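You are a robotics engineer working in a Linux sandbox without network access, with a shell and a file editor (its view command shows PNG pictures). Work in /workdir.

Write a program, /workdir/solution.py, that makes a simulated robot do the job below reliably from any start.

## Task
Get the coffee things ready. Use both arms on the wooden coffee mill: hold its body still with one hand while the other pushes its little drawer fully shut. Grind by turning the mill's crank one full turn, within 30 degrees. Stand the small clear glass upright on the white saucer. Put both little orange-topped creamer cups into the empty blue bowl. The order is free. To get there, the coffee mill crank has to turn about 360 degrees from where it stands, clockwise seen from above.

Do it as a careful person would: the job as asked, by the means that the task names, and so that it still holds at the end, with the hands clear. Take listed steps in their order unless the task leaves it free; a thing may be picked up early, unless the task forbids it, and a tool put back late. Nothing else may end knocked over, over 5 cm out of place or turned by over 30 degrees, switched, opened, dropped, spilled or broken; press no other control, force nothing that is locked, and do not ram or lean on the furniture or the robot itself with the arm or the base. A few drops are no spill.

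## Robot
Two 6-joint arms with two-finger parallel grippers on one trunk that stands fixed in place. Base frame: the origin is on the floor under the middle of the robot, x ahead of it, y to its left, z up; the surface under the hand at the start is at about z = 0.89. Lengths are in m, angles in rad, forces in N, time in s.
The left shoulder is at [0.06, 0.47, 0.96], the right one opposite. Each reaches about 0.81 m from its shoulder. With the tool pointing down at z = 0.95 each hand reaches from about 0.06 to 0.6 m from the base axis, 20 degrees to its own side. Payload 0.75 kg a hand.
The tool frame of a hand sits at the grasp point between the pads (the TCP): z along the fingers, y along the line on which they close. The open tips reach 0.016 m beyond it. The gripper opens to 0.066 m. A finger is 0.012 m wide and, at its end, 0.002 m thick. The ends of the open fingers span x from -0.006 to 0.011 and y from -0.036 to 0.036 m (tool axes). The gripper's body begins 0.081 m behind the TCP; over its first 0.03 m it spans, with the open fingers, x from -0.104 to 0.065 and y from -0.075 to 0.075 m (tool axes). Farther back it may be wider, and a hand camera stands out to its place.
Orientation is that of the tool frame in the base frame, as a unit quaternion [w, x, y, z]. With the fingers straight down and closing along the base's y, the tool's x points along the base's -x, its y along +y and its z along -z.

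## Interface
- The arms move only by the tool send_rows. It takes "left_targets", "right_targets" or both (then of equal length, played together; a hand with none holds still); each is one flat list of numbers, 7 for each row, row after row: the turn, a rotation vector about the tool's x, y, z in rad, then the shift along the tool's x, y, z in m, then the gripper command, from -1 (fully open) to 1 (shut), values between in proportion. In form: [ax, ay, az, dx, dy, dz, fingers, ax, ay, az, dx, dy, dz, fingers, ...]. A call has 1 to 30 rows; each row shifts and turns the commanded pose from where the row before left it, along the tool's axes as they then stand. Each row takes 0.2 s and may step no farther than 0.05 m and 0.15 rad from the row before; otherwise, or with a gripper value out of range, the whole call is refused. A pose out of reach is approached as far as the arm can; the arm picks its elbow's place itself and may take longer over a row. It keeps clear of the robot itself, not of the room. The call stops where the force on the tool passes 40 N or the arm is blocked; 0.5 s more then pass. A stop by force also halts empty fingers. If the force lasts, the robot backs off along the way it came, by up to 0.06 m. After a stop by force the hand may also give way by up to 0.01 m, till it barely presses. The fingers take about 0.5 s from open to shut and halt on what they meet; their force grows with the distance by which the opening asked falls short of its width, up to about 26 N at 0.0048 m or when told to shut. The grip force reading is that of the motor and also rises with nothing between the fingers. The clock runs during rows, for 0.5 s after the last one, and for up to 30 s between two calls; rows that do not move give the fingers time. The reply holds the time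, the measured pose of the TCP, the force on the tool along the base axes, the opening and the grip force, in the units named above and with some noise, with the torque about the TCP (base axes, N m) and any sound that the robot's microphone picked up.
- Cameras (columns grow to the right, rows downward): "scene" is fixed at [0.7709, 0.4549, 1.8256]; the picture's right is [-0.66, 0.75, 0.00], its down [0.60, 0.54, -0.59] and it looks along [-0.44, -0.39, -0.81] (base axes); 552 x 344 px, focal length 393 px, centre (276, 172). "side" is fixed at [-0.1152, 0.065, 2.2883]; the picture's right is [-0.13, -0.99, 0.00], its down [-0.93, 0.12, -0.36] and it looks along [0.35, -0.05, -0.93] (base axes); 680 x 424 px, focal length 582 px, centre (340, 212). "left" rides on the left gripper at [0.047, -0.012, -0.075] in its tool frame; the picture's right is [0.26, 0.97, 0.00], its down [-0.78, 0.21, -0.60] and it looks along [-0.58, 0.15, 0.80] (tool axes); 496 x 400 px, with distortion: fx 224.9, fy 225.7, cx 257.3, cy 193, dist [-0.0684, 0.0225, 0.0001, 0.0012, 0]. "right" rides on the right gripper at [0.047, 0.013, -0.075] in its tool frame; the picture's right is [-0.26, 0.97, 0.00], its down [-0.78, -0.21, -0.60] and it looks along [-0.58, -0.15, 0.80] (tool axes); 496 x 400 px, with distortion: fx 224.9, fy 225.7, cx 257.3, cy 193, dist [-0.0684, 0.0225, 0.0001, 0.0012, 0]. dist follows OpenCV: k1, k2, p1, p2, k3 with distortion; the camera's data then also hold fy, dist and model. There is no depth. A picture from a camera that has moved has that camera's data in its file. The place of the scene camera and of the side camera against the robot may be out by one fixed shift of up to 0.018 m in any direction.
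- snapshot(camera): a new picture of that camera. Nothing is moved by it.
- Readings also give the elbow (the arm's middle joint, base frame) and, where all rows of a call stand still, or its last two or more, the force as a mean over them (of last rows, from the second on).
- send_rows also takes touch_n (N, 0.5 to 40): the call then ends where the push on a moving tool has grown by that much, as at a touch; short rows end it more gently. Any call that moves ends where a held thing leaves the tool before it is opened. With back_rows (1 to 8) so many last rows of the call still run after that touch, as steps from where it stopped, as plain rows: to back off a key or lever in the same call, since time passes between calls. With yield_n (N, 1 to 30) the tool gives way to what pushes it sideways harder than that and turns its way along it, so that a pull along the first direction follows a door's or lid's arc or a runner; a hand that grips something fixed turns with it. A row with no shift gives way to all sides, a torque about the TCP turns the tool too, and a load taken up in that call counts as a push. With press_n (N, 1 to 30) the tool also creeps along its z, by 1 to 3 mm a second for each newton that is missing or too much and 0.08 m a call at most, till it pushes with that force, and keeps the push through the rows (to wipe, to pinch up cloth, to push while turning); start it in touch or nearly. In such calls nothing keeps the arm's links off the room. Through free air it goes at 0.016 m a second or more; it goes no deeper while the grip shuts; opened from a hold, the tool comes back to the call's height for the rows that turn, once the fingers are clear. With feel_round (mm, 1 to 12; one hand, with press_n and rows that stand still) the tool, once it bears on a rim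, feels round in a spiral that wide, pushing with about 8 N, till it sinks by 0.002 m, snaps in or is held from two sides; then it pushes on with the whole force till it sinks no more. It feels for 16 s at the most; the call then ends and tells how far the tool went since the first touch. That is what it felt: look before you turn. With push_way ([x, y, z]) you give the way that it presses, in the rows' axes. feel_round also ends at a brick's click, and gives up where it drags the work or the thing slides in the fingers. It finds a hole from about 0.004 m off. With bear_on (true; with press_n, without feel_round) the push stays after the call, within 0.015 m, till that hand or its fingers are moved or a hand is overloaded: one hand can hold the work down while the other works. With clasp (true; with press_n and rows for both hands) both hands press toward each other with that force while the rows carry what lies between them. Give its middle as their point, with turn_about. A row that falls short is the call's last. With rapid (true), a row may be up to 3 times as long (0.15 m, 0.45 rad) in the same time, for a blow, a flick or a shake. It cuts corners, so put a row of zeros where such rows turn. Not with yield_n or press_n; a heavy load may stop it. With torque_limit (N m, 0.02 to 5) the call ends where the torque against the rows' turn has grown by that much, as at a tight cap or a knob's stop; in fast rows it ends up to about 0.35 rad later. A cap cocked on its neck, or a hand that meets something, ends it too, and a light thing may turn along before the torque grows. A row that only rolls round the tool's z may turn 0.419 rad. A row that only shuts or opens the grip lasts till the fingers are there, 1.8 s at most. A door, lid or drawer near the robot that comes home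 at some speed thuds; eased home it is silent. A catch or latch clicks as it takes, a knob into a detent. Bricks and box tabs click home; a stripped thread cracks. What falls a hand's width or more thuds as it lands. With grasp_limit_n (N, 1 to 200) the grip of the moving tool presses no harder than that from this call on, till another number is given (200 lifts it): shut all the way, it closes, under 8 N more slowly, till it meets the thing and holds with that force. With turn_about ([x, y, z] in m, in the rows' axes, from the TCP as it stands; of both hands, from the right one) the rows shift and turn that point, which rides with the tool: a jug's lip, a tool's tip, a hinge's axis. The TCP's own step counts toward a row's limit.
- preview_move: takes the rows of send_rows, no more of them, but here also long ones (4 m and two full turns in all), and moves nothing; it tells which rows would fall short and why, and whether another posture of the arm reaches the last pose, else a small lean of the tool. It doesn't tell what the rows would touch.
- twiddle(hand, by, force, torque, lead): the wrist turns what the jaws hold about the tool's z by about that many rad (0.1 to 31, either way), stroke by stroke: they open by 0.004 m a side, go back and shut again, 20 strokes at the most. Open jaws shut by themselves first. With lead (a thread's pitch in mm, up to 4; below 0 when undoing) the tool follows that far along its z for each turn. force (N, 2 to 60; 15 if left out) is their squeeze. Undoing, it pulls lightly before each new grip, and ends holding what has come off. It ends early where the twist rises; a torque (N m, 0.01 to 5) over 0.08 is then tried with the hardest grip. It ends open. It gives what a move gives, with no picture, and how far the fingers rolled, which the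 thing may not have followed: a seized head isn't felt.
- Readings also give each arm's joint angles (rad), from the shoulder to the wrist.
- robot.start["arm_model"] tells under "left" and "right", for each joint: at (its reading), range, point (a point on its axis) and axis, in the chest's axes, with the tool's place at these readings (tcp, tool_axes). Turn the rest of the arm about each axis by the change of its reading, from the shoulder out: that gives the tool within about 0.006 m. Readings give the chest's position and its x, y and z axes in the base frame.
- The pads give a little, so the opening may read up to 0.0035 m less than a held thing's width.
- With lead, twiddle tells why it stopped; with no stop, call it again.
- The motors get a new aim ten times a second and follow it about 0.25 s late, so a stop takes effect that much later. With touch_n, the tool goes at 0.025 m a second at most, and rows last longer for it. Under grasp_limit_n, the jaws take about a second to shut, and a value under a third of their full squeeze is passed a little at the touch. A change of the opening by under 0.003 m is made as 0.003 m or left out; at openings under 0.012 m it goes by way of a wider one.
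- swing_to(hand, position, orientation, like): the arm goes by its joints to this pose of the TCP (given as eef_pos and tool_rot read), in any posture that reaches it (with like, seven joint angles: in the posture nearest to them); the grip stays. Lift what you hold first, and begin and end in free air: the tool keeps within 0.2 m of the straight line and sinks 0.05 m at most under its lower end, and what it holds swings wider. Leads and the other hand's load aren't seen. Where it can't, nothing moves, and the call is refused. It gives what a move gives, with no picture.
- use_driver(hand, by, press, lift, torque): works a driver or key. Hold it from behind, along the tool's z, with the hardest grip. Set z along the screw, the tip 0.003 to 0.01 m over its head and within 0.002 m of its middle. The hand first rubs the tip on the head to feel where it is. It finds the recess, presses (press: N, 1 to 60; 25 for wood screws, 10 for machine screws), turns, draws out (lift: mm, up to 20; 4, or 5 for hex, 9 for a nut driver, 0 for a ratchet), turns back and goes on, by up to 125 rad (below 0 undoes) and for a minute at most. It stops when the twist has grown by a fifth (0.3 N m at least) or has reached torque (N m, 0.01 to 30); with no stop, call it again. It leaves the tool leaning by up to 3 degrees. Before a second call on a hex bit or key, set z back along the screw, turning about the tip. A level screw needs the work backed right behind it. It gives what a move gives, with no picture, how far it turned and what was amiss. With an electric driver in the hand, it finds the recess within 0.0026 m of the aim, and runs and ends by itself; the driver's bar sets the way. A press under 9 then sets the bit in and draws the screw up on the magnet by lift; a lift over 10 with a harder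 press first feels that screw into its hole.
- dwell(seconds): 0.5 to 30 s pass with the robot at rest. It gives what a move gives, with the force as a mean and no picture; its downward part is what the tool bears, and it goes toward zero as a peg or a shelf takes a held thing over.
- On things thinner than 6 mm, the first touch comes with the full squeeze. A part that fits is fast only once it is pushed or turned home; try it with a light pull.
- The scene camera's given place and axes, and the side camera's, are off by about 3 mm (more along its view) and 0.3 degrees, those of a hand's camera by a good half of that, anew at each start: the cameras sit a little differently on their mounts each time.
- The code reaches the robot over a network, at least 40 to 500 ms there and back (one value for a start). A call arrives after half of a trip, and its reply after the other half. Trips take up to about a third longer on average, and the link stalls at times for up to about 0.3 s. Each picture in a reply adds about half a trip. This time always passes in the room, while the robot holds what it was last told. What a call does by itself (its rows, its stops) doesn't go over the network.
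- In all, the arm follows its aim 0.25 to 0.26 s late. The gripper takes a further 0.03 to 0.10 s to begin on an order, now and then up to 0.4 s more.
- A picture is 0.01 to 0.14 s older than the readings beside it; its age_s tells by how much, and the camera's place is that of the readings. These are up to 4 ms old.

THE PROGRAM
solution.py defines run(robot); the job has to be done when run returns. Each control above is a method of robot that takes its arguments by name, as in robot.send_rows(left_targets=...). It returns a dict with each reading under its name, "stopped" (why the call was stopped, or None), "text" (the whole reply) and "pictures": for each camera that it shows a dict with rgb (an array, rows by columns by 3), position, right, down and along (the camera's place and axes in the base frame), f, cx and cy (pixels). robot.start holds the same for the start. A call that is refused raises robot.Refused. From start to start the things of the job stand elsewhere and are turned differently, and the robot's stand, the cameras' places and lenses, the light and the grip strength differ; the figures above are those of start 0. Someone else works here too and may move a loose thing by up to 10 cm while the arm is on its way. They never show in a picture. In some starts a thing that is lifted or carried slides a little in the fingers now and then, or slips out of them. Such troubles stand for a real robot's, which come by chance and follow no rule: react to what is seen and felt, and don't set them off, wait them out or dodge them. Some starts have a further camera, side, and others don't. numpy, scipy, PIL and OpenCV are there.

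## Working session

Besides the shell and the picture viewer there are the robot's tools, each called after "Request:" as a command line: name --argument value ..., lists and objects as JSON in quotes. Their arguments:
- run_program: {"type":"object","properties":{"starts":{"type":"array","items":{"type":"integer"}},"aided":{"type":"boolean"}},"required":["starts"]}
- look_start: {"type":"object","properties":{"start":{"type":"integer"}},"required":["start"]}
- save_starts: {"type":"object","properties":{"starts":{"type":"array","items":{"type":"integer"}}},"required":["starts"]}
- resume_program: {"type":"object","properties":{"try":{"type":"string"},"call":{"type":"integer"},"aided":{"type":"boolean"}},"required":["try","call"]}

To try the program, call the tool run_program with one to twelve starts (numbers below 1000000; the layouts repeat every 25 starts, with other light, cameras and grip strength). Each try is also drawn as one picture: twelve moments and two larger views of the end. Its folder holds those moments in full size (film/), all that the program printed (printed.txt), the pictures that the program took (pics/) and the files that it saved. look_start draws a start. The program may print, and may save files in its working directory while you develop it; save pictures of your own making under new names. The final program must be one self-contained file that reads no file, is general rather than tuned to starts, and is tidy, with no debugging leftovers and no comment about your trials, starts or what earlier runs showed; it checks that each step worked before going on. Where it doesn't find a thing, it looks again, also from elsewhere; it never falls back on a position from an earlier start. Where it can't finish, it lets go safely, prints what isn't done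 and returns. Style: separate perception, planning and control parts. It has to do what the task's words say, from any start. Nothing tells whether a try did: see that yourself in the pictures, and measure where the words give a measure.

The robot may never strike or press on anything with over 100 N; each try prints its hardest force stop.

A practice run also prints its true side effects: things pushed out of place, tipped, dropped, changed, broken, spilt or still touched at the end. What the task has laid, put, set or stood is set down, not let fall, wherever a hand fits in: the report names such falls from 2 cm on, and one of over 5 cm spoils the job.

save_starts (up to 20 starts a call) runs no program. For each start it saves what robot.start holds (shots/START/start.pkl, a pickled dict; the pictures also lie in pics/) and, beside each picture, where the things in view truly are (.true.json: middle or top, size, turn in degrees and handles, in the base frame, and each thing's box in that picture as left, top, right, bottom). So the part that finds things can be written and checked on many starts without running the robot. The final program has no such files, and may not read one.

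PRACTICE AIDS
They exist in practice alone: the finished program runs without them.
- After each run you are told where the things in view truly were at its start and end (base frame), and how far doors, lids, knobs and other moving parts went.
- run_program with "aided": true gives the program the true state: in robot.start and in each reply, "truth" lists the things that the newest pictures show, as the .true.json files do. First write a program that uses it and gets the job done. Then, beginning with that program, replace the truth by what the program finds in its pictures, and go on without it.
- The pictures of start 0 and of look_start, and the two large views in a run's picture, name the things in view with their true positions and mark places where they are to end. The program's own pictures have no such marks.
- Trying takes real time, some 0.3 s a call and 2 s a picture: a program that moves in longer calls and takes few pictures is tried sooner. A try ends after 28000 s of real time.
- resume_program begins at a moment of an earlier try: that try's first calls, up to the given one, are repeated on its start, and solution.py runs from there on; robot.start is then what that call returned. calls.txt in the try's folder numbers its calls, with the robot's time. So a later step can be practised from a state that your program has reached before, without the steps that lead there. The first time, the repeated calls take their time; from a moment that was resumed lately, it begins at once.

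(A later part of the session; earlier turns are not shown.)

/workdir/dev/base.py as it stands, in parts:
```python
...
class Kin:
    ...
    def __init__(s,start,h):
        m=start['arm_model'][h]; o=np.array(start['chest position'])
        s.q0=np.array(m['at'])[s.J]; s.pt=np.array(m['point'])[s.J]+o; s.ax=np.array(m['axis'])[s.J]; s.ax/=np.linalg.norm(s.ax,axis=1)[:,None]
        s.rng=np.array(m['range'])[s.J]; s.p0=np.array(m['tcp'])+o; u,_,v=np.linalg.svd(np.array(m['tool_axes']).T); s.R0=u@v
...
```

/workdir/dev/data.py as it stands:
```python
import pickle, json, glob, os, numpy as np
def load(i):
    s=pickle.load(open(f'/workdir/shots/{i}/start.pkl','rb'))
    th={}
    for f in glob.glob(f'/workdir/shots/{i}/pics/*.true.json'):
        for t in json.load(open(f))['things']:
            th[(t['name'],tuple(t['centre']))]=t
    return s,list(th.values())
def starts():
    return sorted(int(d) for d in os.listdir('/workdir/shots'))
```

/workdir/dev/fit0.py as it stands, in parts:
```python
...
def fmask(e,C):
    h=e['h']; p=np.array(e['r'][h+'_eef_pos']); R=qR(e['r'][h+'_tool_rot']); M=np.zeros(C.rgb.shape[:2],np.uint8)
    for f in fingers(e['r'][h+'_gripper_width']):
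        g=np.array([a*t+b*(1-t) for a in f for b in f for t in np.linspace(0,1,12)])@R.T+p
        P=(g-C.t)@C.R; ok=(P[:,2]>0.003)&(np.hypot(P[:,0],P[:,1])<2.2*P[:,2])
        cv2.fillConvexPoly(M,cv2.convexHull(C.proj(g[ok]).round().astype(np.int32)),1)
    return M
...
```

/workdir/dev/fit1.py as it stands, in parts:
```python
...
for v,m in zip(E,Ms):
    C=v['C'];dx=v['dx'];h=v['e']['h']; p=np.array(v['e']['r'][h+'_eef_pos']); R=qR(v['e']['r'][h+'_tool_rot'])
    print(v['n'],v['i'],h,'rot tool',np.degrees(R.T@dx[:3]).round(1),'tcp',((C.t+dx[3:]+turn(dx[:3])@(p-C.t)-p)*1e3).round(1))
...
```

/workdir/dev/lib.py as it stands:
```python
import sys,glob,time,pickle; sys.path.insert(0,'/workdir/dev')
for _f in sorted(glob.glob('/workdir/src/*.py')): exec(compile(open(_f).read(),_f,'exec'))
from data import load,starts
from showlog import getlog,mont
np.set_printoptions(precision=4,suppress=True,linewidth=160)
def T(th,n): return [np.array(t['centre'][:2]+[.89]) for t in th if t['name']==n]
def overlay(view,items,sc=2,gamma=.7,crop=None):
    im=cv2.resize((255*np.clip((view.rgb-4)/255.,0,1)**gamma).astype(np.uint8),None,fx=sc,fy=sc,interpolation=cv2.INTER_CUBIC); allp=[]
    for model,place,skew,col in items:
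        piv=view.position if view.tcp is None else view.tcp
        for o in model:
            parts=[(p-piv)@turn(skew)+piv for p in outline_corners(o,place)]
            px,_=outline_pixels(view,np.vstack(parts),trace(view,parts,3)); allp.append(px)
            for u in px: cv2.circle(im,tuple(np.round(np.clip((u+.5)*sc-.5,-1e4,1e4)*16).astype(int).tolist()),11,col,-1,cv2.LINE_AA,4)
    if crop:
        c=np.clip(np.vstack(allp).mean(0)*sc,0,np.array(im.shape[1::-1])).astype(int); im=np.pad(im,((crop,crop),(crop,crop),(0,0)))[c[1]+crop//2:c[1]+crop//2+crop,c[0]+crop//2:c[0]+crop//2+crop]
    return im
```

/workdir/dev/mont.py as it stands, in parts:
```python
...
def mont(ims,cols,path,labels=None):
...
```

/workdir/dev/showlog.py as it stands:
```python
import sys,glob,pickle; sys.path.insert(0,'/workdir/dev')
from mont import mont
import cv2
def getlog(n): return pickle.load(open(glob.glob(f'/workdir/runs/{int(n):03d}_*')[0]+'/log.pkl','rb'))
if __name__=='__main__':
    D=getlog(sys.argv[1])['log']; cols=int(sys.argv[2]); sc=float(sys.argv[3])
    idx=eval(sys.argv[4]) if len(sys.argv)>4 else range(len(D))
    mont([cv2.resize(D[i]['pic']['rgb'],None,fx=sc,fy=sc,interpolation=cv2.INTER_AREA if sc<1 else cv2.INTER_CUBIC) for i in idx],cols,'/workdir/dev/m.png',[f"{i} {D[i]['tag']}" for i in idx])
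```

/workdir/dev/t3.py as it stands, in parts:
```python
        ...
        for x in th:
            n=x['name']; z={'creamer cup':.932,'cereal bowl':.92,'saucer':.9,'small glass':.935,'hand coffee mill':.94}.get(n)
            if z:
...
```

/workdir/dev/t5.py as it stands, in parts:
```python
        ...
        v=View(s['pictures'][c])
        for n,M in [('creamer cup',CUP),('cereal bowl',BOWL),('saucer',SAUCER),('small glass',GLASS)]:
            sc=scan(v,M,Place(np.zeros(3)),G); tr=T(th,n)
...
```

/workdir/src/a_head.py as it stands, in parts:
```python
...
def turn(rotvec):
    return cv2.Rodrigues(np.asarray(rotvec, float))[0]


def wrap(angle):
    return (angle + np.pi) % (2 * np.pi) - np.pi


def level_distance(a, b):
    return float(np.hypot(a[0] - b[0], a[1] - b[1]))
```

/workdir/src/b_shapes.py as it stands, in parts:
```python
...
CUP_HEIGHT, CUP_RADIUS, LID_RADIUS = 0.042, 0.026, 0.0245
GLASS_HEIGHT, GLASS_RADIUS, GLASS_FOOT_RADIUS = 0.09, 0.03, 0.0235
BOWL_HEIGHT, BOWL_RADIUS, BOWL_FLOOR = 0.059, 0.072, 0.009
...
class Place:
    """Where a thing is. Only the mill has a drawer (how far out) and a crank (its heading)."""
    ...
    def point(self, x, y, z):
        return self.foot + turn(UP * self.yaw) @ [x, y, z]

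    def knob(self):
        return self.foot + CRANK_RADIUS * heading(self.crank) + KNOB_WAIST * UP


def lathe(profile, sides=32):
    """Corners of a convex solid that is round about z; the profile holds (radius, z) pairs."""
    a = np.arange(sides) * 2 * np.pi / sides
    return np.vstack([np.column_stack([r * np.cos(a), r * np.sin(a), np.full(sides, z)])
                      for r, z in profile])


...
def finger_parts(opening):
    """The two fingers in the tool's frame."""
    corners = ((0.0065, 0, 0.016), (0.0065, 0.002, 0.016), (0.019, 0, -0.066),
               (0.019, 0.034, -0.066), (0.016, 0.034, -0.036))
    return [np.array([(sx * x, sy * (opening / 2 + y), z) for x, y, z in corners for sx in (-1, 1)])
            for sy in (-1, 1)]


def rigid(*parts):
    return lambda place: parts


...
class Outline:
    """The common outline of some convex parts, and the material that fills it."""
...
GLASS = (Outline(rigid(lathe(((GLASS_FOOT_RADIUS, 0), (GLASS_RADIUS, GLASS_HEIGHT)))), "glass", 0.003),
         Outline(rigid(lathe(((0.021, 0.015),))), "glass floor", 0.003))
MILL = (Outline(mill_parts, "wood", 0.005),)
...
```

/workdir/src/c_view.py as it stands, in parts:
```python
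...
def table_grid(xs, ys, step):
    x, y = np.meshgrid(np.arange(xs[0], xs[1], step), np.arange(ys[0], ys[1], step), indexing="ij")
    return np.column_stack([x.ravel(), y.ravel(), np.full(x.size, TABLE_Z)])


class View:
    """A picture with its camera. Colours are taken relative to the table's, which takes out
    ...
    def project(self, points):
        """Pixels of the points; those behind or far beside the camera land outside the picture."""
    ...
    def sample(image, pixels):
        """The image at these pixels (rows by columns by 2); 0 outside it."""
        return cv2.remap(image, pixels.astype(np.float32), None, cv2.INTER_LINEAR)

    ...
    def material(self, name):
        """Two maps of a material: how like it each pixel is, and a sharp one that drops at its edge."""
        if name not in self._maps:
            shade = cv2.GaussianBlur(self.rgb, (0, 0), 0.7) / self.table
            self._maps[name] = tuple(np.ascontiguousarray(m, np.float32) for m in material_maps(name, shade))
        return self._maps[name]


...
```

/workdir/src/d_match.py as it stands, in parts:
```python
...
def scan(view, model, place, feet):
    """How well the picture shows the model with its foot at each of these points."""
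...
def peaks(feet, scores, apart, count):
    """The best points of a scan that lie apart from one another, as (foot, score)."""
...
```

View /workdir/dev/m.png

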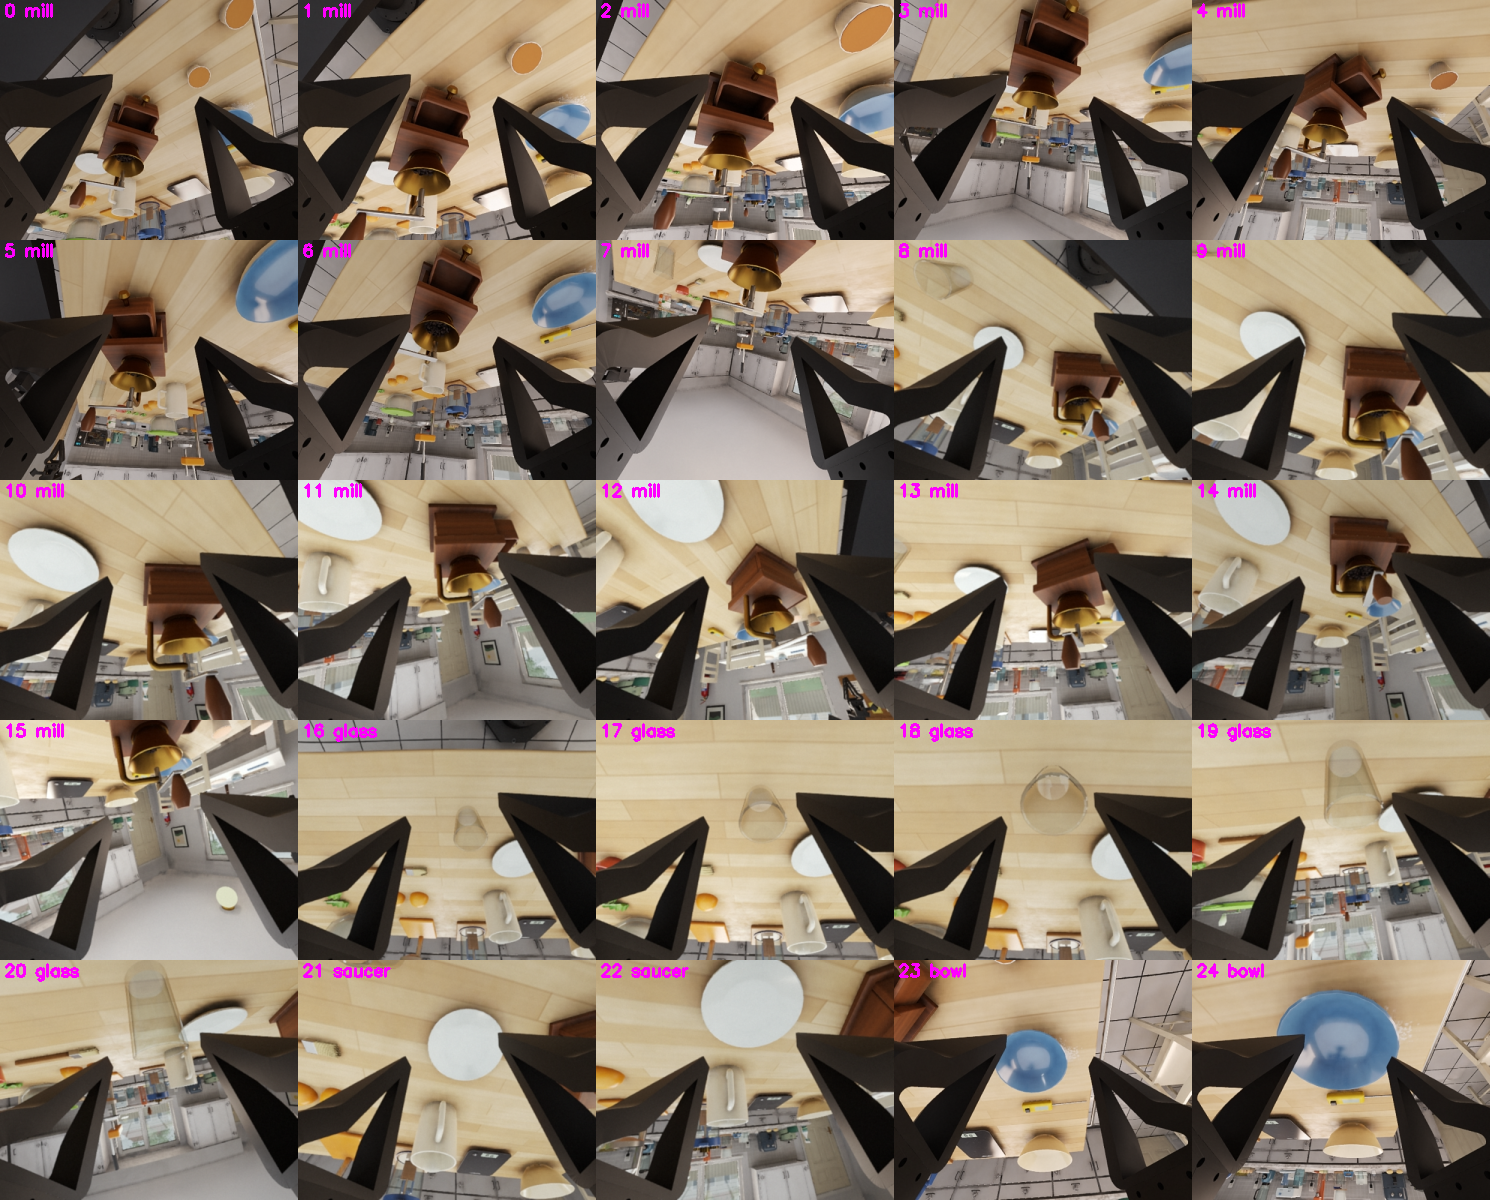

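```bash
cd /workdir; cat > dev/t6.py <<'E'
from lib import *
from scipy.spatial.transform import Rotation as Rot
D=getlog(4); th=D['start']['truth']
print([t for t in th if 'crank' in t['name']])
m=D['start']['arm_model']['left']; print({k:np.array(v).round(3).tolist() for k,v in m.items()})
def hv(e):
    r=e['r'];h=e['h'];q=r[h+'_tool_rot'];R=Rot.from_quat([*q[1:],q[0]]).as_matrix();p=np.array(r[h+'_eef_pos'])
    return View(e['pic'],p,[f@R.T+p for f in finger_parts(r[h+'_gripper_width'])])
ims=[]
for i,e in enumerate(D['log']):
    v=hv(e); t0=time.time()
    if e['tag']=='mill':
        tr=T(th,'hand coffee mill')[0]; pl=Place(tr,np.radians(120),.06,np.radians(210)); M=MILL; sp=[.03,.03,.008,.1,.01,0]
    else:
        n,M={'glass':('small glass',GLASS),'saucer':('saucer',SAUCER),'bowl':('cereal bowl',BOWL)}[e['tag']]
        tr=T(th,n)[0]; pl=Place(tr); sp=[.03,.03,.008,0,0,0]
    G=table_grid((tr[0]-.04,tr[0]+.04),(tr[1]-.04,tr[1]+.04),.003); s=scan(v,M,pl,G)
    f=fit(v,M,replace(pl,foot=G[s.argmax()]),sp,skew_spread=.04)
    items=[(M,f.place,f.skew,(0,255,0))]; ex=''
    if M is MILL:
        k=fit(v,KNOB,f.place,[0,0,0,0,0,.2],f.skew); k2=fit(v,KNOB,k.place,[.01,.01,.01,0,0,0],f.skew); items.append((KNOB,k2.place,k2.skew,(0,255,255)))
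        ex='crank %.1f %.2f'%(np.degrees(k.place.crank),k.support),((k2.place.knob()-k.place.knob())*1e3).round(1),round(k2.support,2)
    print(i,e['tag'],'%.2f'%s.max(),((f.place.foot-tr)*1e3).round(1),'yaw %.1f dr %.1f'%(np.degrees(f.place.yaw),f.place.drawer*1e3),np.degrees(f.skew).round(1),'sup %.2f seen %.2f t %.2f'%(f.support,f.seen,time.time()-t0),*ex)
    ims.append(overlay(v,items,1,crop=300))
mont(ims,5,'m.png',range(25))
E
cd dev; python t6.py
```

```text
[{'name': 'coffee mill crank', 'centre': [0.4, -0.034, 1.103], 'handles': [[0.385, -0.043, 1.113]], 'moves': 'turns', 'axis': [0.0, 0.0, -1.0], 'pivot': [0.45, -0.005, 1.073], 'now': -0.0, 'shut_open': [0.0, 360.0]}]Traceback (most recent call last):
  File "/workdir/dev/t6.py", line 5, in <module>
    m=D['start']['arm_model']['left']; print({k:np.array(v).round(3).tolist() for k,v in m.items()})
                                                ~~~~~~~~~~~~~~~~~^^^
numpy._core._exceptions._UFuncOutputCastingError: Cannot cast ufunc 'multiply' output from dtype('float64') to dtype('bool') with casting rule 'same_kind'
```

```bash
cd /workdir/dev; sed -i "s/print({k:np.array(v).round(3).tolist() for k,v in m.items()})/print(m)/" t6.py; python t6.py
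```

```text
[{'name': 'coffee mill crank', 'centre': [0.4, -0.034, 1.103], 'handles': [[0.385, -0.043, 1.113]], 'moves': 'turns', 'axis': [0.0, 0.0, -1.0], 'pivot': [0.45, -0.005, 1.073], 'now': -0.0, 'shut_open': [0.0, 360.0]}]
{'at': [0.00209, -0.33563, 0.0, 1.58389, -0.00122, 1.90119, 0.00122], 'range': [[-3.05433, 3.05433], [-1.81514, 1.22173], [0.0, 0.0], [0.03491, 3.10669], [-3.05433, 3.05433], [-1.8326, 2.19911], [-3.05433, 3.05433]], 'point': [[0.06, 0.47, -0.0481], [0.06, 0.47, 0.0], [0.06, 0.47, 0.0], [0.0174, 0.4701, 0.3029], [0.2071, 0.4697, 0.3663], [0.3019, 0.4695, 0.398], [0.3011, 0.4696, 0.2932]], 'axis': [[0.0, 0.0, -1.0], [0.0021, 1.0, 0.0], [0.0, 0.0, 0.0], [0.0021, 1.0, 0.0], [-0.9484, 0.002, -0.3171], [0.0017, 1.0, 0.0011], [0.0078, -0.0011, 1.0]], 'slides': [False, False, False, False, False, False, False], 'tcp': [0.3004, 0.4697, 0.1983], 'tool_axes': [[-1.0, -0.0003, 0.007], [-0.0003, 1.0, 0.0011], [-0.007, 0.0011, -1.0]]}
0 mill 0.64 [-2.9 -3.4 -1.3] yaw 119.1 dr 59.7 [ 1.7 -1.7 -0. ] sup 0.90 seen 1.00 t 0.10 crank 209.9 1.00 [ 0.4 -1.2 -0.5] 1.0
1 mill 0.60 [-1.7 -2.4 -0.2] yaw 119.6 dr 60.0 [ 1.5 -1.5  0. ] sup 0.79 seen 0.95 t 0.09 crank 209.0 1.00 [ 0.6 -0.1  0. ] 1.0
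2 mill 0.57 [ 0.5 -1.6 -0.1] yaw 119.9 dr 60.2 [ 1.6 -1.4 -0. ] sup 0.87 seen 0.90 t 0.09 crank 207.5 0.71 [ 0.8 -3.3  0.4] 0.9
3 mill 0.74 [ 1.8 -0.7  0.1] yaw 119.6 dr 60.1 [ 1.5 -1.3 -0.1] sup 0.86 seen 0.87 t 0.09 crank 178.6 0.28 [  8.  -12.4  -0.3] 0.38
4 mill 0.55 [ 0.3  0.7 -1.2] yaw 119.6 dr 59.5 [ 1.1 -2.1  0. ] sup 0.78 seen 0.86 t 0.09 crank 210.8 0.77 [ 2.7 -1.8 -1.9] 1.0
5 mill 0.58 [-1.2 -2.4  1. ] yaw 119.9 dr 59.7 [ 2.  -0.7 -0. ] sup 0.85 seen 0.86 t 0.09 crank 209.8 0.79 [-0.4 -8.9 -1.9] 0.92
6 mill 0.63 [-0.7 -2.5  0.2] yaw 119.2 dr 57.9 [ 1.3 -1.6 -0. ] sup 0.78 seen 0.91 t 0.09 crank 210.0 0.00 [0. 0. 0.] 0.0
7 mill 0.35 [3.7 1.5 0.9] yaw 120.3 dr 60.0 [ 1.1 -1.  -0.1] sup 0.88 seen 0.26 t 0.11 crank 212.2 1.00 [ 1.  -1.7 -0.8] 1.0
8 mill 0.59 [-3.1  7.   0. ] yaw 120.9 dr 59.6 [-1.9  1.1 -0.1] sup 0.85 seen 0.82 t 0.09 crank 209.9 0.72 [1.8 2.5 1.5] 0.91
9 mill 0.51 [-2.9  6.4  2.9] yaw 120.7 dr 60.0 [-1.6  1.  -0.1] sup 0.82 seen 0.79 t 0.10 crank 210.1 0.97 [0.1 0.1 0.8] 1.0
10 mill 0.50 [-2.7  5.2  8.8] yaw 120.6 dr 59.9 [-1.   0.4 -0.1] sup 0.82 seen 0.80 t 0.10 crank 209.5 0.78 [ 2.4  4.1 -1.5] 0.85
11 mill 0.56 [-2.8  3.8  7.8] yaw 120.6 dr 60.5 [-0.9  0.9 -0.1] sup 0.93 seen 0.94 t 0.10 crank 209.5 0.91 [ 2.3  3.6 -1.4] 0.91
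12 mill 0.55 [0.1 2.1 5.1] yaw 120.2 dr 60.7 [-1.1  1.7 -0.1] sup 0.87 seen 0.84 t 0.09 crank 208.6 0.90 [-0.1  5.1 -1.3] 1.0
13 mill 0.50 [-6.1  9.2  2.9] yaw 121.0 dr 58.8 [-1.5  0.5 -0.2] sup 0.82 seen 0.78 t 0.10 crank 211.3 0.92 [ 7.4  1.9 -1.4] 0.92
14 mill 0.72 [-6.6  2.4  1.1] yaw 120.6 dr 60.9 [-1.9  2.  -0.1] sup 0.81 seen 0.87 t 0.09 crank 210.2 0.38 [2.5 1.8 2.9] 1.0
15 mill 0.50 [31.  21.6  5.4] yaw 118.3 dr 64.5 [-0.4 -2.2  0.4] sup 0.75 seen 0.49 t 0.11 crank 215.3 0.14 [10.9 14.  -2.3] 0.34
16 glass 0.86 [1.1 4.1 9.4] yaw 0.0 dr 0.0 [-0.6  0.   0.2] sup 0.91 seen 1.00 t 0.03
17 glass 0.72 [-4.3  2.   2. ] yaw 0.0 dr 0.0 [-0.9  4.5 -0.3] sup 0.69 seen 1.00 t 0.03
18 glass 0.63 [-0.5  2.   5.8] yaw 0.0 dr 0.0 [-0.7  0.6  0.3] sup 0.88 seen 1.00 t 0.04
19 glass 0.76 [ 4.6 -0.3 10.4] yaw 0.0 dr 0.0 [-0.8 -3.6 -0.3] sup 0.72 seen 1.00 t 0.04
20 glass 0.71 [15.3  4.3 -5.1] yaw 0.0 dr 0.0 [ 0.4 -1.2  0.2] sup 0.51 seen 0.99 t 0.04
21 saucer 1.00 [-2.7  2.5  2.4] yaw 0.0 dr 0.0 [-1.2  1.7  0.1] sup 1.00 seen 0.85 t 0.02
22 saucer 1.00 [-5.1  0.6  3.9] yaw 0.0 dr 0.0 [-1.  2. -0.] sup 1.00 seen 0.82 t 0.02
23 bowl 0.97 [-1.4 -0.9 -3.5] yaw 0.0 dr 0.0 [ 2.1 -0.4 -0.1] sup 1.00 seen 0.78 t 0.02
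24 bowl 1.00 [ 0.   0.8 -2.8] yaw 0.0 dr 0.0 [ 2.2 -0.3 -0.2] sup 1.00 seen 0.79 t 0.02
```

View /workdir/dev/m.png

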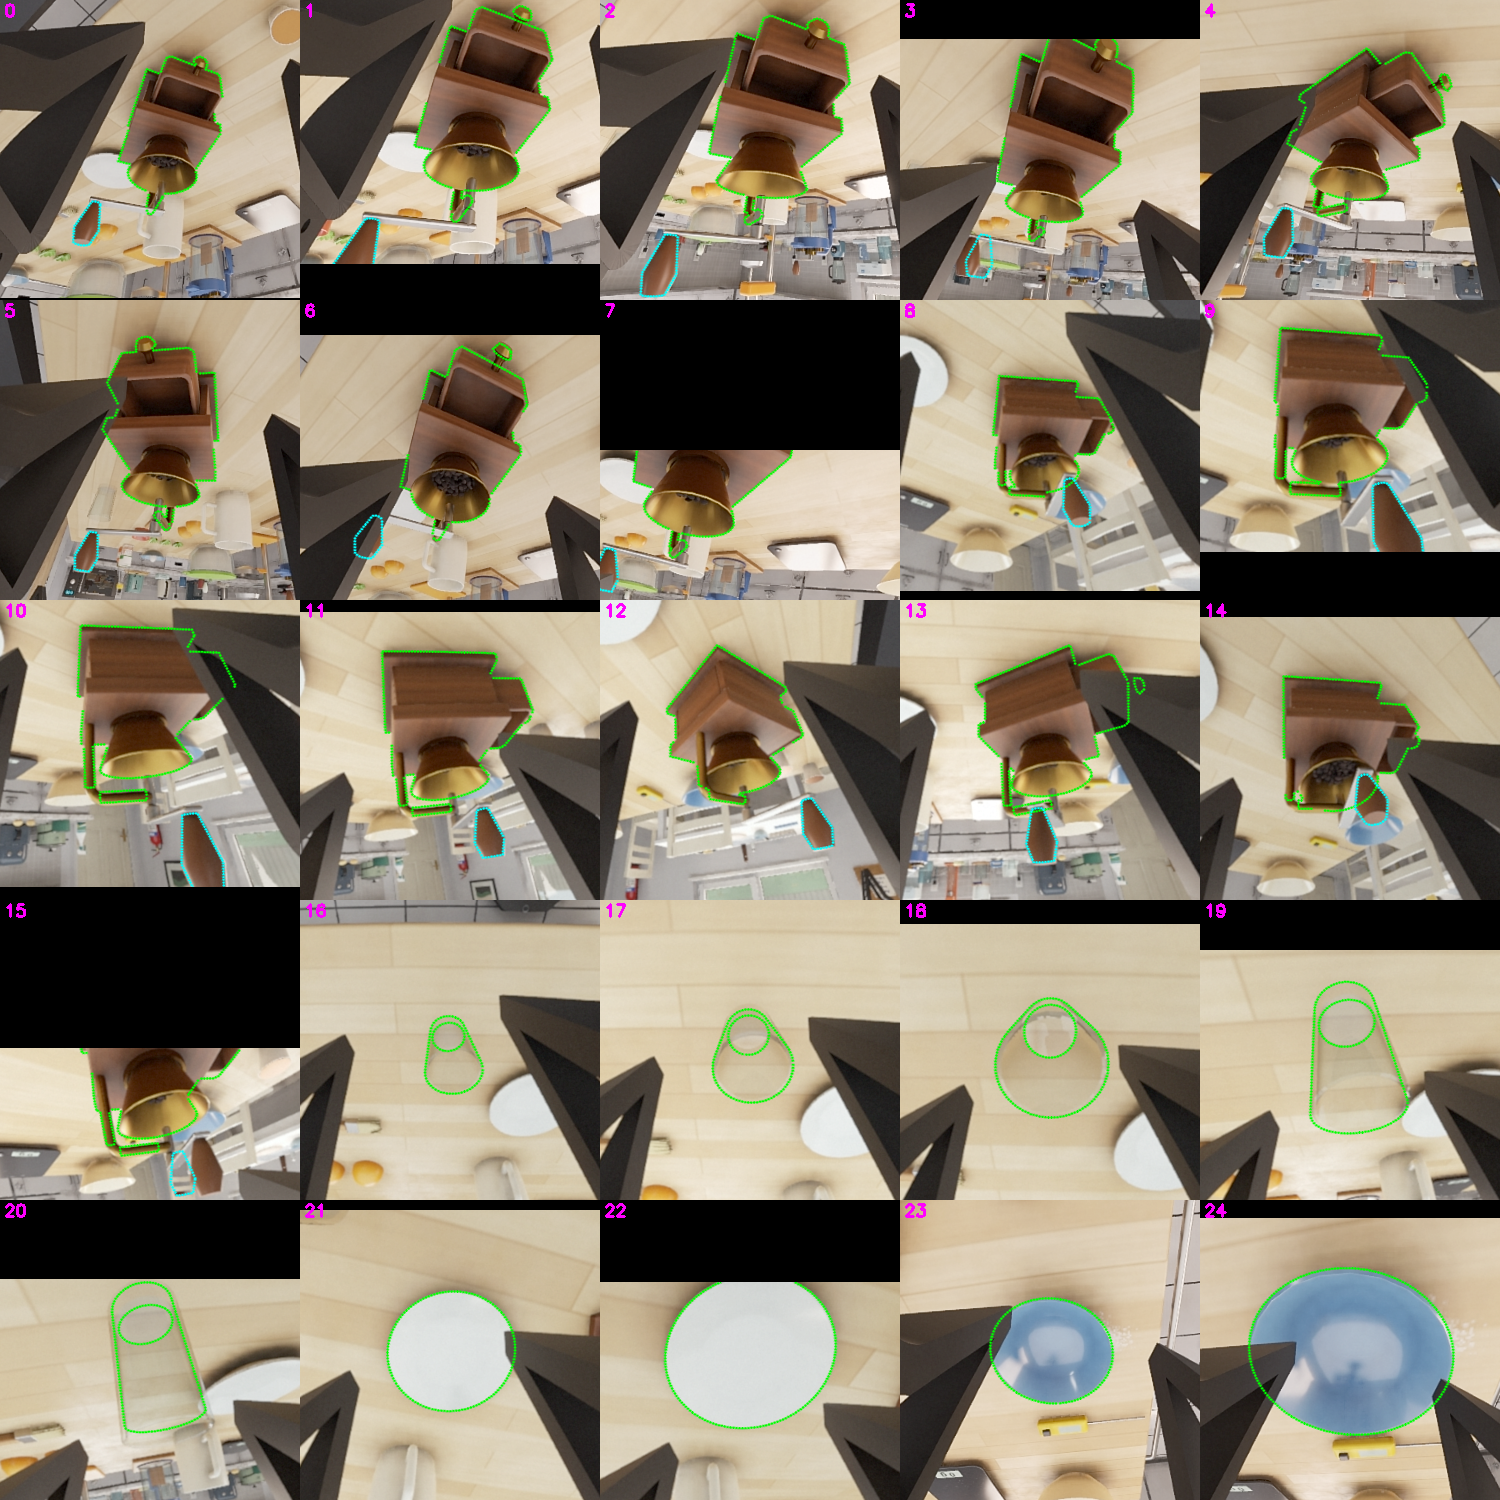

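```bash
cd /workdir/dev; cat > t7.py <<'E'
from lib import *
D=getlog(4)['log']; ims=[]
for i,(x,y) in zip((17,18,19,20),((277,150),(262,130),(262,105),(255,100))):
    im=D[i]['pic']['rgb'][max(0,y-100):max(0,y-100)+200,x-85:x+85].astype(float)
    im=np.clip((im-110)*2.2,0,255).astype(np.uint8)
    ims.append(cv2.resize(im,None,fx=2.6,fy=2.6,interpolation=cv2.INTER_CUBIC))
mont(ims,4,'m.png')
E
python t7.py
```

```text
(no output)
```

View /workdir/dev/m.png

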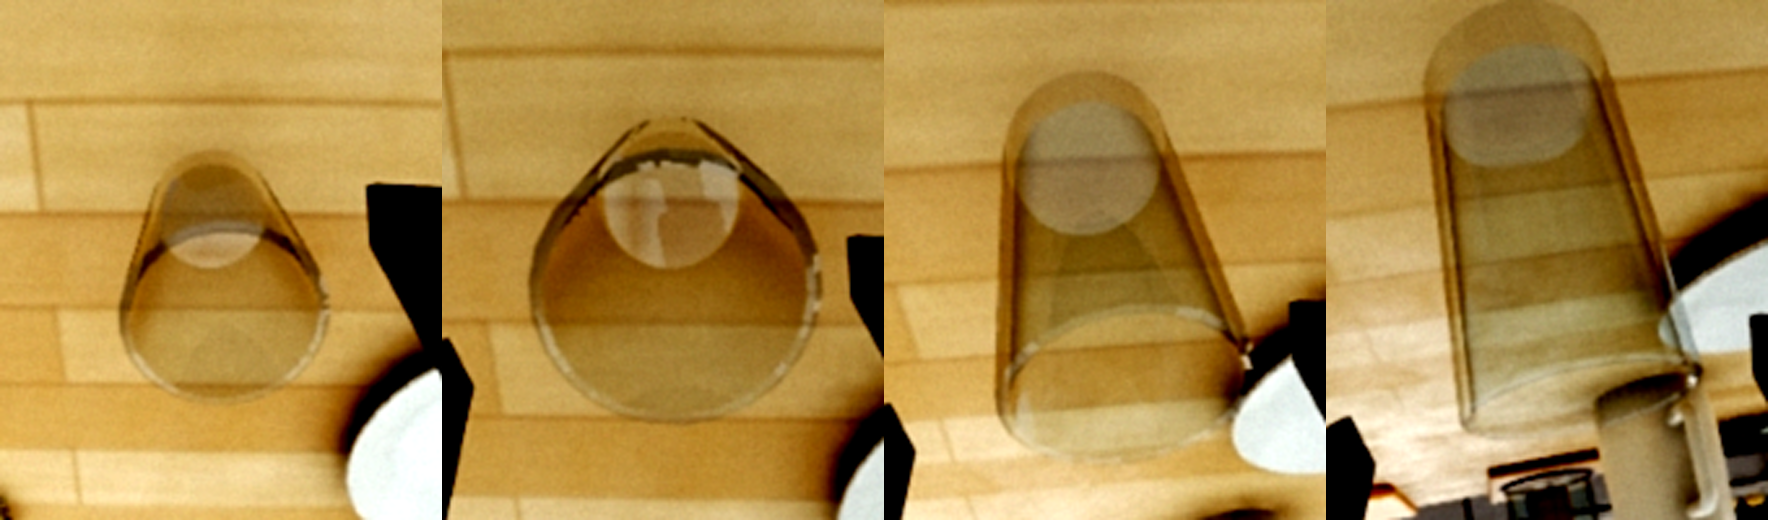

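```bash
cd /workdir/dev; cat >> lib.py <<'E'
from scipy.spatial.transform import Rotation as Rot
def hv(e):
    r=e['r'];h=e['h'];q=r[h+'_tool_rot'];R=Rot.from_quat([*q[1:],q[0]]).as_matrix();p=np.array(r[h+'_eef_pos'])
    return View(e['pic'],p,[f@R.T+p for f in finger_parts(r[h+'_gripper_width'])])
E
cat > t8.py <<'E'
from lib import *
D=getlog(4); th=D['start']['truth']; tr=T(th,'small glass')[0]
V=[hv(D['log'][i]) for i in range(16,21)]; sk=np.radians([-1.3,1.3,0])
res=[]
for rf in (.0225,.0235,.0245,.0255):
  for r in (.019,.0205,.022,.0235):
    for z in (.004,.007,.01,.013):
        M=(Outline(rigid(lathe(((rf, 0), (.03, .09)))), "glass", 0.003),Outline(rigid(lathe(((r, z),))), "glass floor", 0.003))
        F=[fit(v,M,Place(tr+[-.002,.003,.004]),[.01,.01,.008,0,0,0],sk,.01) for v in V]
        res.append((np.mean([f.support for f in F]),rf,r,z,[round(f.support,2) for f in F],np.array([(f.place.foot-tr)*1e3 for f in F]).round(1).tolist()))
for x in sorted(res,reverse=True)[:8]: print(x)
# cup lid
for i in range(3):
    v=hv(D['log'][i]); sk=np.radians([1.6,-1.5,0])
    for tr in T(th,'creamer cup'):
      for r in (.023,.0235,.024,.0245):
        f=fit(v,(Outline(rigid(lathe(((r, CUP_HEIGHT),))), "lid", 0.005),),Place(tr),[.02,.02,.02,0,0,0],sk,0.003)
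        if f.seen>.6: print(i,r,((f.place.foot-tr)*1e3).round(1),round(f.support,2),round(f.seen,2))
E
python t8.py
```

```text
(np.float64(0.8676558786970572), 0.0245, 0.0205, 0.01, [0.94, 0.8, 0.81, 0.92, 0.87], [[-2.0, 2.3, 6.9], [-1.8, 1.8, 6.2], [-1.2, 1.6, 5.5], [-4.8, 0.4, 8.1], [-6.0, -0.5, 6.6]])
(np.float64(0.8653422224596566), 0.0255, 0.022, 0.007, [0.91, 0.81, 0.87, 0.94, 0.79], [[-0.6, 2.9, 4.9], [-1.3, 2.2, 5.3], [-1.2, 1.8, 5.3], [-3.3, 0.6, 7.1], [-2.6, -0.3, 6.4]])
(np.float64(0.863932337538297), 0.0255, 0.0205, 0.007, [0.93, 0.81, 0.86, 0.9, 0.81], [[-1.2, 2.8, 5.0], [-1.8, 1.9, 5.3], [-1.5, 1.6, 5.2], [-3.8, 0.6, 7.3], [-3.8, -0.4, 5.9]])
(np.float64(0.8611817373414731), 0.0255, 0.0205, 0.01, [0.94, 0.85, 0.86, 0.91, 0.75], [[-0.7, 2.9, 5.2], [-1.7, 2.0, 5.6], [-1.3, 1.7, 5.2], [-3.5, 0.6, 7.2], [-3.1, -0.3, 5.0]])
(np.float64(0.8283967371711836), 0.0235, 0.0205, 0.01, [0.91, 0.68, 0.76, 0.9, 0.88], [[-2.9, 2.0, 8.1], [2.6, 2.5, 0.6], [-1.4, 1.5, 5.4], [-5.8, 0.2, 8.9], [-7.7, -1.0, 8.2]])
(np.float64(0.8266901277301137), 0.0245, 0.0205, 0.013, [0.91, 0.82, 0.9, 0.89, 0.61], [[-1.4, 2.6, 6.9], [-1.4, 2.0, 6.5], [-1.0, 1.8, 5.6], [-4.3, 0.6, 8.1], [1.9, 3.0, -0.6]])
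(np.float64(0.8022688554647666), 0.0255, 0.019, 0.013, [0.93, 0.81, 0.84, 0.86, 0.57], [[-0.7, 2.9, 5.3], [-1.6, 1.9, 5.3], [-1.3, 1.7, 5.3], [-3.3, 0.7, 7.2], [1.1, 2.6, 0.8]])
(np.float64(0.8013189162857847), 0.0255, 0.0205, 0.013, [0.92, 0.84, 0.89, 0.81, 0.54], [[-0.2, 3.0, 5.4], [-1.1, 2.2, 5.7], [-1.1, 1.7, 5.2], [-3.3, 0.6, 7.2], [1.5, 2.8, 0.3]])
0 0.023 [-8.6 -2.6 13. ] 1.0 1.0
0 0.0235 [-5.6 -2.1  7.5] 1.0 1.0
0 0.024 [-2.1 -1.4  1.1] 1.0 1.0
0 0.0245 [ 1.2 -0.8 -5. ] 1.0 1.0
0 0.023 [-5.6 -9.  17.5] 1.0 0.74
0 0.0235 [-3.7 -6.1 11.5] 1.0 0.74
0 0.024 [-2.  -3.3  5.8] 1.0 0.76
0 0.0245 [-0.2 -0.4 -0.1] 1.0 0.74
1 0.023 [-8.5 -5.  13.6] 1.0 1.0
1 0.0235 [-6.1 -3.5  9.1] 1.0 1.0
1 0.024 [-3.7 -2.   4.6] 1.0 1.0
1 0.0245 [-1.2 -0.3 -0. ] 1.0 1.0
2 0.023 [-10.   -3.9  13.1] 1.0 0.94
2 0.0235 [-7.4 -2.6  9.7] 1.0 0.94
2 0.024 [-4.7 -1.4  6.3] 1.0 0.94
2 0.0245 [-2.1 -0.1  2.7] 1.0 0.94
```

```bash
cd /workdir; sed -i 's/GLASS_HEIGHT, GLASS_RADIUS, GLASS_FOOT_RADIUS = 0.09, 0.03, 0.0235/GLASS_HEIGHT, GLASS_RADIUS, GLASS_FOOT_RADIUS = 0.09, 0.03, 0.025/; s/lathe(((0.021, 0.015),))/lathe(((0.021, 0.0085),))/' src/b_shapes.py
cat > src/e_find.py <<'E'
# ======================================================================================
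# Perception: finding the things
# ======================================================================================

WORK_XS, WORK_YS = (0.2, 0.86), (-0.6, 0.55)


def square_about(point, half_width, step):
    return table_grid((point[0] - half_width, point[0] + half_width + step / 2),
                      (point[1] - half_width, point[1] + half_width + step / 2), step)


def wood_blobs(view, count):
    """Feet over which the picture shows dark wood, with none round about."""
    feet = table_grid(WORK_XS, WORK_YS, 0.01)
    inside = lathe(((0.045, 0.01), (0.045, 0.07), (0.02, 0.04)), 8)
    around = lathe(((0.15, 0.04),), 16)
    wood = view.material("wood")[0] * view.clear
    shares = [view.sample(wood, view.project(feet[:, None] + points)).mean(1) for points in (inside, around)]
    return [foot for foot, score in peaks(feet, shares[0] - shares[1], 0.1, count) if score > 0.3]


def find_mill(view):
    """The best match of the mill anywhere on the table, or None."""
    trials = []
    for blob in wood_blobs(view, 2):
        feet = square_about(blob, 0.04, 0.005)
        for yaw in np.arange(0, 2 * np.pi, np.pi / 12):
            for drawer in (0.0, 0.03, 0.06):
                scores = scan(view, MILL, Place(blob, yaw, drawer), feet)
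                trials.append((scores.max(), Place(feet[scores.argmax()], yaw, drawer)))
    trials.sort(key=lambda trial: -trial[0])
    fits = [fit(view, MILL, place, [0.02, 0.02, 0.01, 0.2, 0.02, 0], reach=0.012) for _, place in trials[:4]]
    return max(fits, key=lambda found: found.support * found.seen, default=None)
E
cd dev; cat > t9.py <<'E'
from lib import *
t0=time.time(); R={}
for i in starts():
    s,th=load(i); tr=T(th,'hand coffee mill')[0]
    for c in ('scene','side'):
        v=View(s['pictures'][c]); f=find_mill(v)
        if f is None: print(i,c,None); continue
        r=[*(f.place.foot-tr)*1e3,np.degrees(wrap(f.place.yaw-np.radians(120))),f.place.drawer*1e3,f.support,f.seen]; R.setdefault(c,[]).append(r)
        if np.hypot(*r[:2])>30 or abs(r[3])>4 or abs(r[4]-60)>6 or f.support<.6: print(i,c,np.round(r,2))
print(time.time()-t0)
for c in R: print(c); print(np.percentile(R[c],[0,5,50,95,100],axis=0).round(2))
E
python t9.py
```

```text
0 side [ 18.62  15.2   -4.67 179.87  -3.5    0.79   1.  ]
4 side [ -8.06  13.35  -1.51 179.82  12.9    0.73   1.  ]
6 scene [  0.91 -19.28  -1.61  90.38  30.     0.69   1.  ]
12 side [14.53 -3.89 -1.83  0.31 51.98  0.92  1.  ]
16 side [-15.95 -10.53  -4.05  90.04   0.     1.     1.  ]
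18 side [   3.51    9.44   -2.09 -179.89    0.      0.85    1.  ]
24 side [-16.8   -2.75   0.14  89.99  -0.     0.79   1.  ]
25 side [-21.48  -5.89   0.09  90.04  -1.06   0.96   1.  ]
30 side [-35.5   48.21 -11.09 -90.49   0.     0.71   1.  ]
34 scene [16.75  0.29 -4.05  0.12 37.56  0.83  1.  ]
35 side [   2.08   16.31   -0.97 -179.92   10.64    0.76    1.  ]
36 side [-14.26   2.14  -2.91  -0.28  30.29   0.6    1.  ]
37 side [-14.26   7.97  -1.73 -89.93   0.     0.99   1.  ]
38 side [-2.29  6.46 -5.28  0.   52.82  0.95  1.  ]
39 side [ -8.19  32.62  -6.32 179.96  -4.41   0.7    1.  ]
40 side [ 15.2    8.61  -0.24 -90.11   0.     0.95   1.  ]
41 side [ -0.54 -13.9   -6.3   90.21   0.     0.94   1.  ]
42 side [  7.97  13.46  -0.89 -90.14  -3.42   0.79   1.  ]
43 side [15.48  0.95  1.43  0.27 48.82  0.91  1.  ]
45 side [10.63  5.86  0.78  0.32 53.8   0.89  1.  ]
46 side [14.5   5.06 -4.56 -0.03 53.35  0.95  1.  ]
58 side [-0.89 11.97  1.35  0.33 53.4   0.89  1.  ]
189.44599103927612
scene
[[-24.4  -26.49  -8.34  -0.44  30.     0.69   1.  ]
 [-18.77 -21.11  -5.66  -0.41  57.98   0.82   1.  ]
 [ -0.37  -5.07  -1.44  -0.1   58.9    0.91   1.  ]
 [ 13.38  10.07   3.19   0.34  60.27   0.97   1.  ]
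 [ 26.5   20.14   7.11  90.38  60.98   0.99   1.  ]]
side
[[ -35.5   -17.62  -11.09 -179.92   -4.41    0.6     1.  ]
 [ -16.79  -14.06   -6.32  -90.15   -1.18    0.73    1.  ]
 [  -0.93    1.95   -2.07    0.03   55.96    0.93    1.  ]
 [  15.21   16.37    1.51   94.69   59.72    0.98    1.  ]
 [  19.39   48.21    3.48  179.96   60.15    1.      1.  ]]
```

```bash
cd /workdir; python - <<'E'
s=open('src/e_find.py').read()
a=s.index('def find_mill')
s=s[:a]+'''def match(view, model, place, half_width, step):
    """The best shift of a place within a square about it, as (score, place)."""
    feet = square_about(place.foot, half_width, step)
    scores = scan(view, model, place, feet)
    return scores.max(), replace(place, foot=feet[scores.argmax()])


def best(scored):
    return max(scored, key=lambda entry: entry[0])


def mill_matches(view):
    """The mill's body fitted to the picture, with the drawer out of each side in turn."""
    trials = [match(view, MILL, Place(blob, yaw, 0.05), 0.04, 0.005)
              for blob in wood_blobs(view, 2) for yaw in np.arange(0, 2 * np.pi, np.pi / 12)]
    if not trials:
        return []
    body = fit(view, MILL, best(trials)[1], [0.02, 0.02, 0.01, 0.2, 0.02, 0], reach=0.012).place
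    fits = [fit(view, MILL, Place(body.foot, wrap(body.yaw + k * np.pi / 2), 0.055),
                [0.01, 0.01, 0.005, 0.05, 0.005, 0], reach=0.012) for k in range(4)]
    return [(found.support * found.seen, found.place) for found in fits]


def find_mill(views):
    """The place of the mill on which the pictures agree best, or None."""
    matches = [entry for view in views for entry in mill_matches(view)]
    groups = [[(score, other) for score, other in matches
               if level_distance(place.foot, other.foot) < 0.05 and abs(wrap(place.yaw - other.yaw)) < 0.3]
              for _, place in matches]
    group = max(groups, key=lambda entries: sum(score ** 4 for score, _ in entries), default=[(0, None)])
    score, place = best(group)
    if score < 0.6:
        return None
    foot = np.average([other.foot for _, other in group], axis=0, weights=[s ** 4 for s, _ in group])
    return replace(place, foot=np.append(foot[:2], TABLE_Z))
'''
open('src/e_find.py','w').write(s)
E
cd dev; cat > t9.py <<'E'
from lib import *
t0=time.time(); R={}; out={}
for i in starts()[int(sys.argv[1])::2]:
    s,th=load(i); tr=T(th,'hand coffee mill')[0]
    for c in ('scene','side'):
        v=View(s['pictures'][c]); ms=mill_matches(v)
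        ok=[x for x in ms if abs(wrap(x[1].yaw-np.radians(120)))<.1 and level_distance(x[1].foot,tr)<.035]
        a=ok[0][0] if ok else 0; b=max([x[0] for x in ms if not ok or x is not ok[0]],default=0)
        R.setdefault(c,[]).append((a,b,a-b))
        if a-b<.08: print(i,c,round(a,2),round(b,2))
print(time.time()-t0)
for c in R: print(c); print(np.percentile(R[c],[0,5,50,95,100],axis=0).round(2))
E
OMP_NUM_THREADS=1 python t9.py 0 > /tmp/a & OMP_NUM_THREADS=1 python t9.py 1 > /tmp/b; wait; cat /tmp/a /tmp/b
```

```text
30 side 0 0.6
38 scene 0.82 0.75
48 scene 0.97 0.92
54 scene 0.83 0.76
40.692938566207886
scene
[[0.81 0.58 0.04]
 [0.82 0.59 0.07]
 [0.91 0.7  0.21]
 [0.97 0.85 0.29]
 [0.99 0.92 0.33]]
side
[[ 0.    0.47 -0.6 ]
 [ 0.9   0.48  0.29]
 [ 0.94  0.55  0.39]
 [ 0.98  0.63  0.44]
 [ 0.99  0.65  0.51]]
1 scene 0.96 0.89
3 side 0 0.44
7 scene 0.97 0.92
9 scene 0.99 0.91
39 side 0 0.61
41 side 0 0.56
45 scene 0.92 0.86
40.37794375419617
scene
[[0.77 0.53 0.06]
 [0.83 0.58 0.06]
 [0.92 0.67 0.22]
 [0.97 0.91 0.34]
 [0.99 0.92 0.36]]
side
[[ 0.    0.35 -0.61]
 [ 0.    0.44 -0.51]
 [ 0.93  0.56  0.37]
 [ 0.97  0.63  0.51]
 [ 1.    0.66  0.65]]
```

```bash
cd /workdir/dev; cat > t10.py <<'E'
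from lib import *
ims=[]
for i in (30,3,39,41):
    s,th=load(i); tr=T(th,'hand coffee mill')[0]
    v=View(s['pictures']['side']); ms=mill_matches(v); print(i,v.table,[(b-tr).round(3) for b in wood_blobs(v,2)],[(round(a,2),(p.foot-tr).round(3),round(np.degrees(p.yaw))) for a,p in ms][:1])
    ims.append(overlay(v,[(MILL,best(ms)[1],np.zeros(3),(0,255,0))],3,crop=400))
    c=(v.project(tr)).astype(int); w=v.material('wood')[0][c[1]-67:c[1]+66,c[0]-67:c[0]+66]
    ims.append(cv2.resize((w*255).astype(np.uint8),None,fx=3,fy=3))
mont(ims,4,'m.png')
E
python t10.py
```

```text
30 [233.3906 215.     168.7109] [array([-0.04 ,  0.062,  0.   ]), array([ 0.11 , -0.568,  0.   ])] [(0.6, array([-0.036,  0.046, -0.001]), -59)]
3 [205.1875 184.3984 136.1406] [array([-0.006,  0.05 ,  0.   ]), array([ 0.044, -0.04 ,  0.   ])] [(0.44, array([-0.021,  0.028,  0.002]), -61)]
39 [200.1875 179.3457 146.5474] [array([-0.01,  0.05,  0.  ]), array([ 0.24, -0.44,  0.  ])] [(0.61, array([-0.009,  0.032, -0.003]), -59)]
41 [213.9707 200.5469 163.9688] [array([-0.032,  0.05 ,  0.   ]), array([ 0.048, -0.01 ,  0.   ])] [(0.56, array([-0.025,  0.025, -0.011]), -59)]
```

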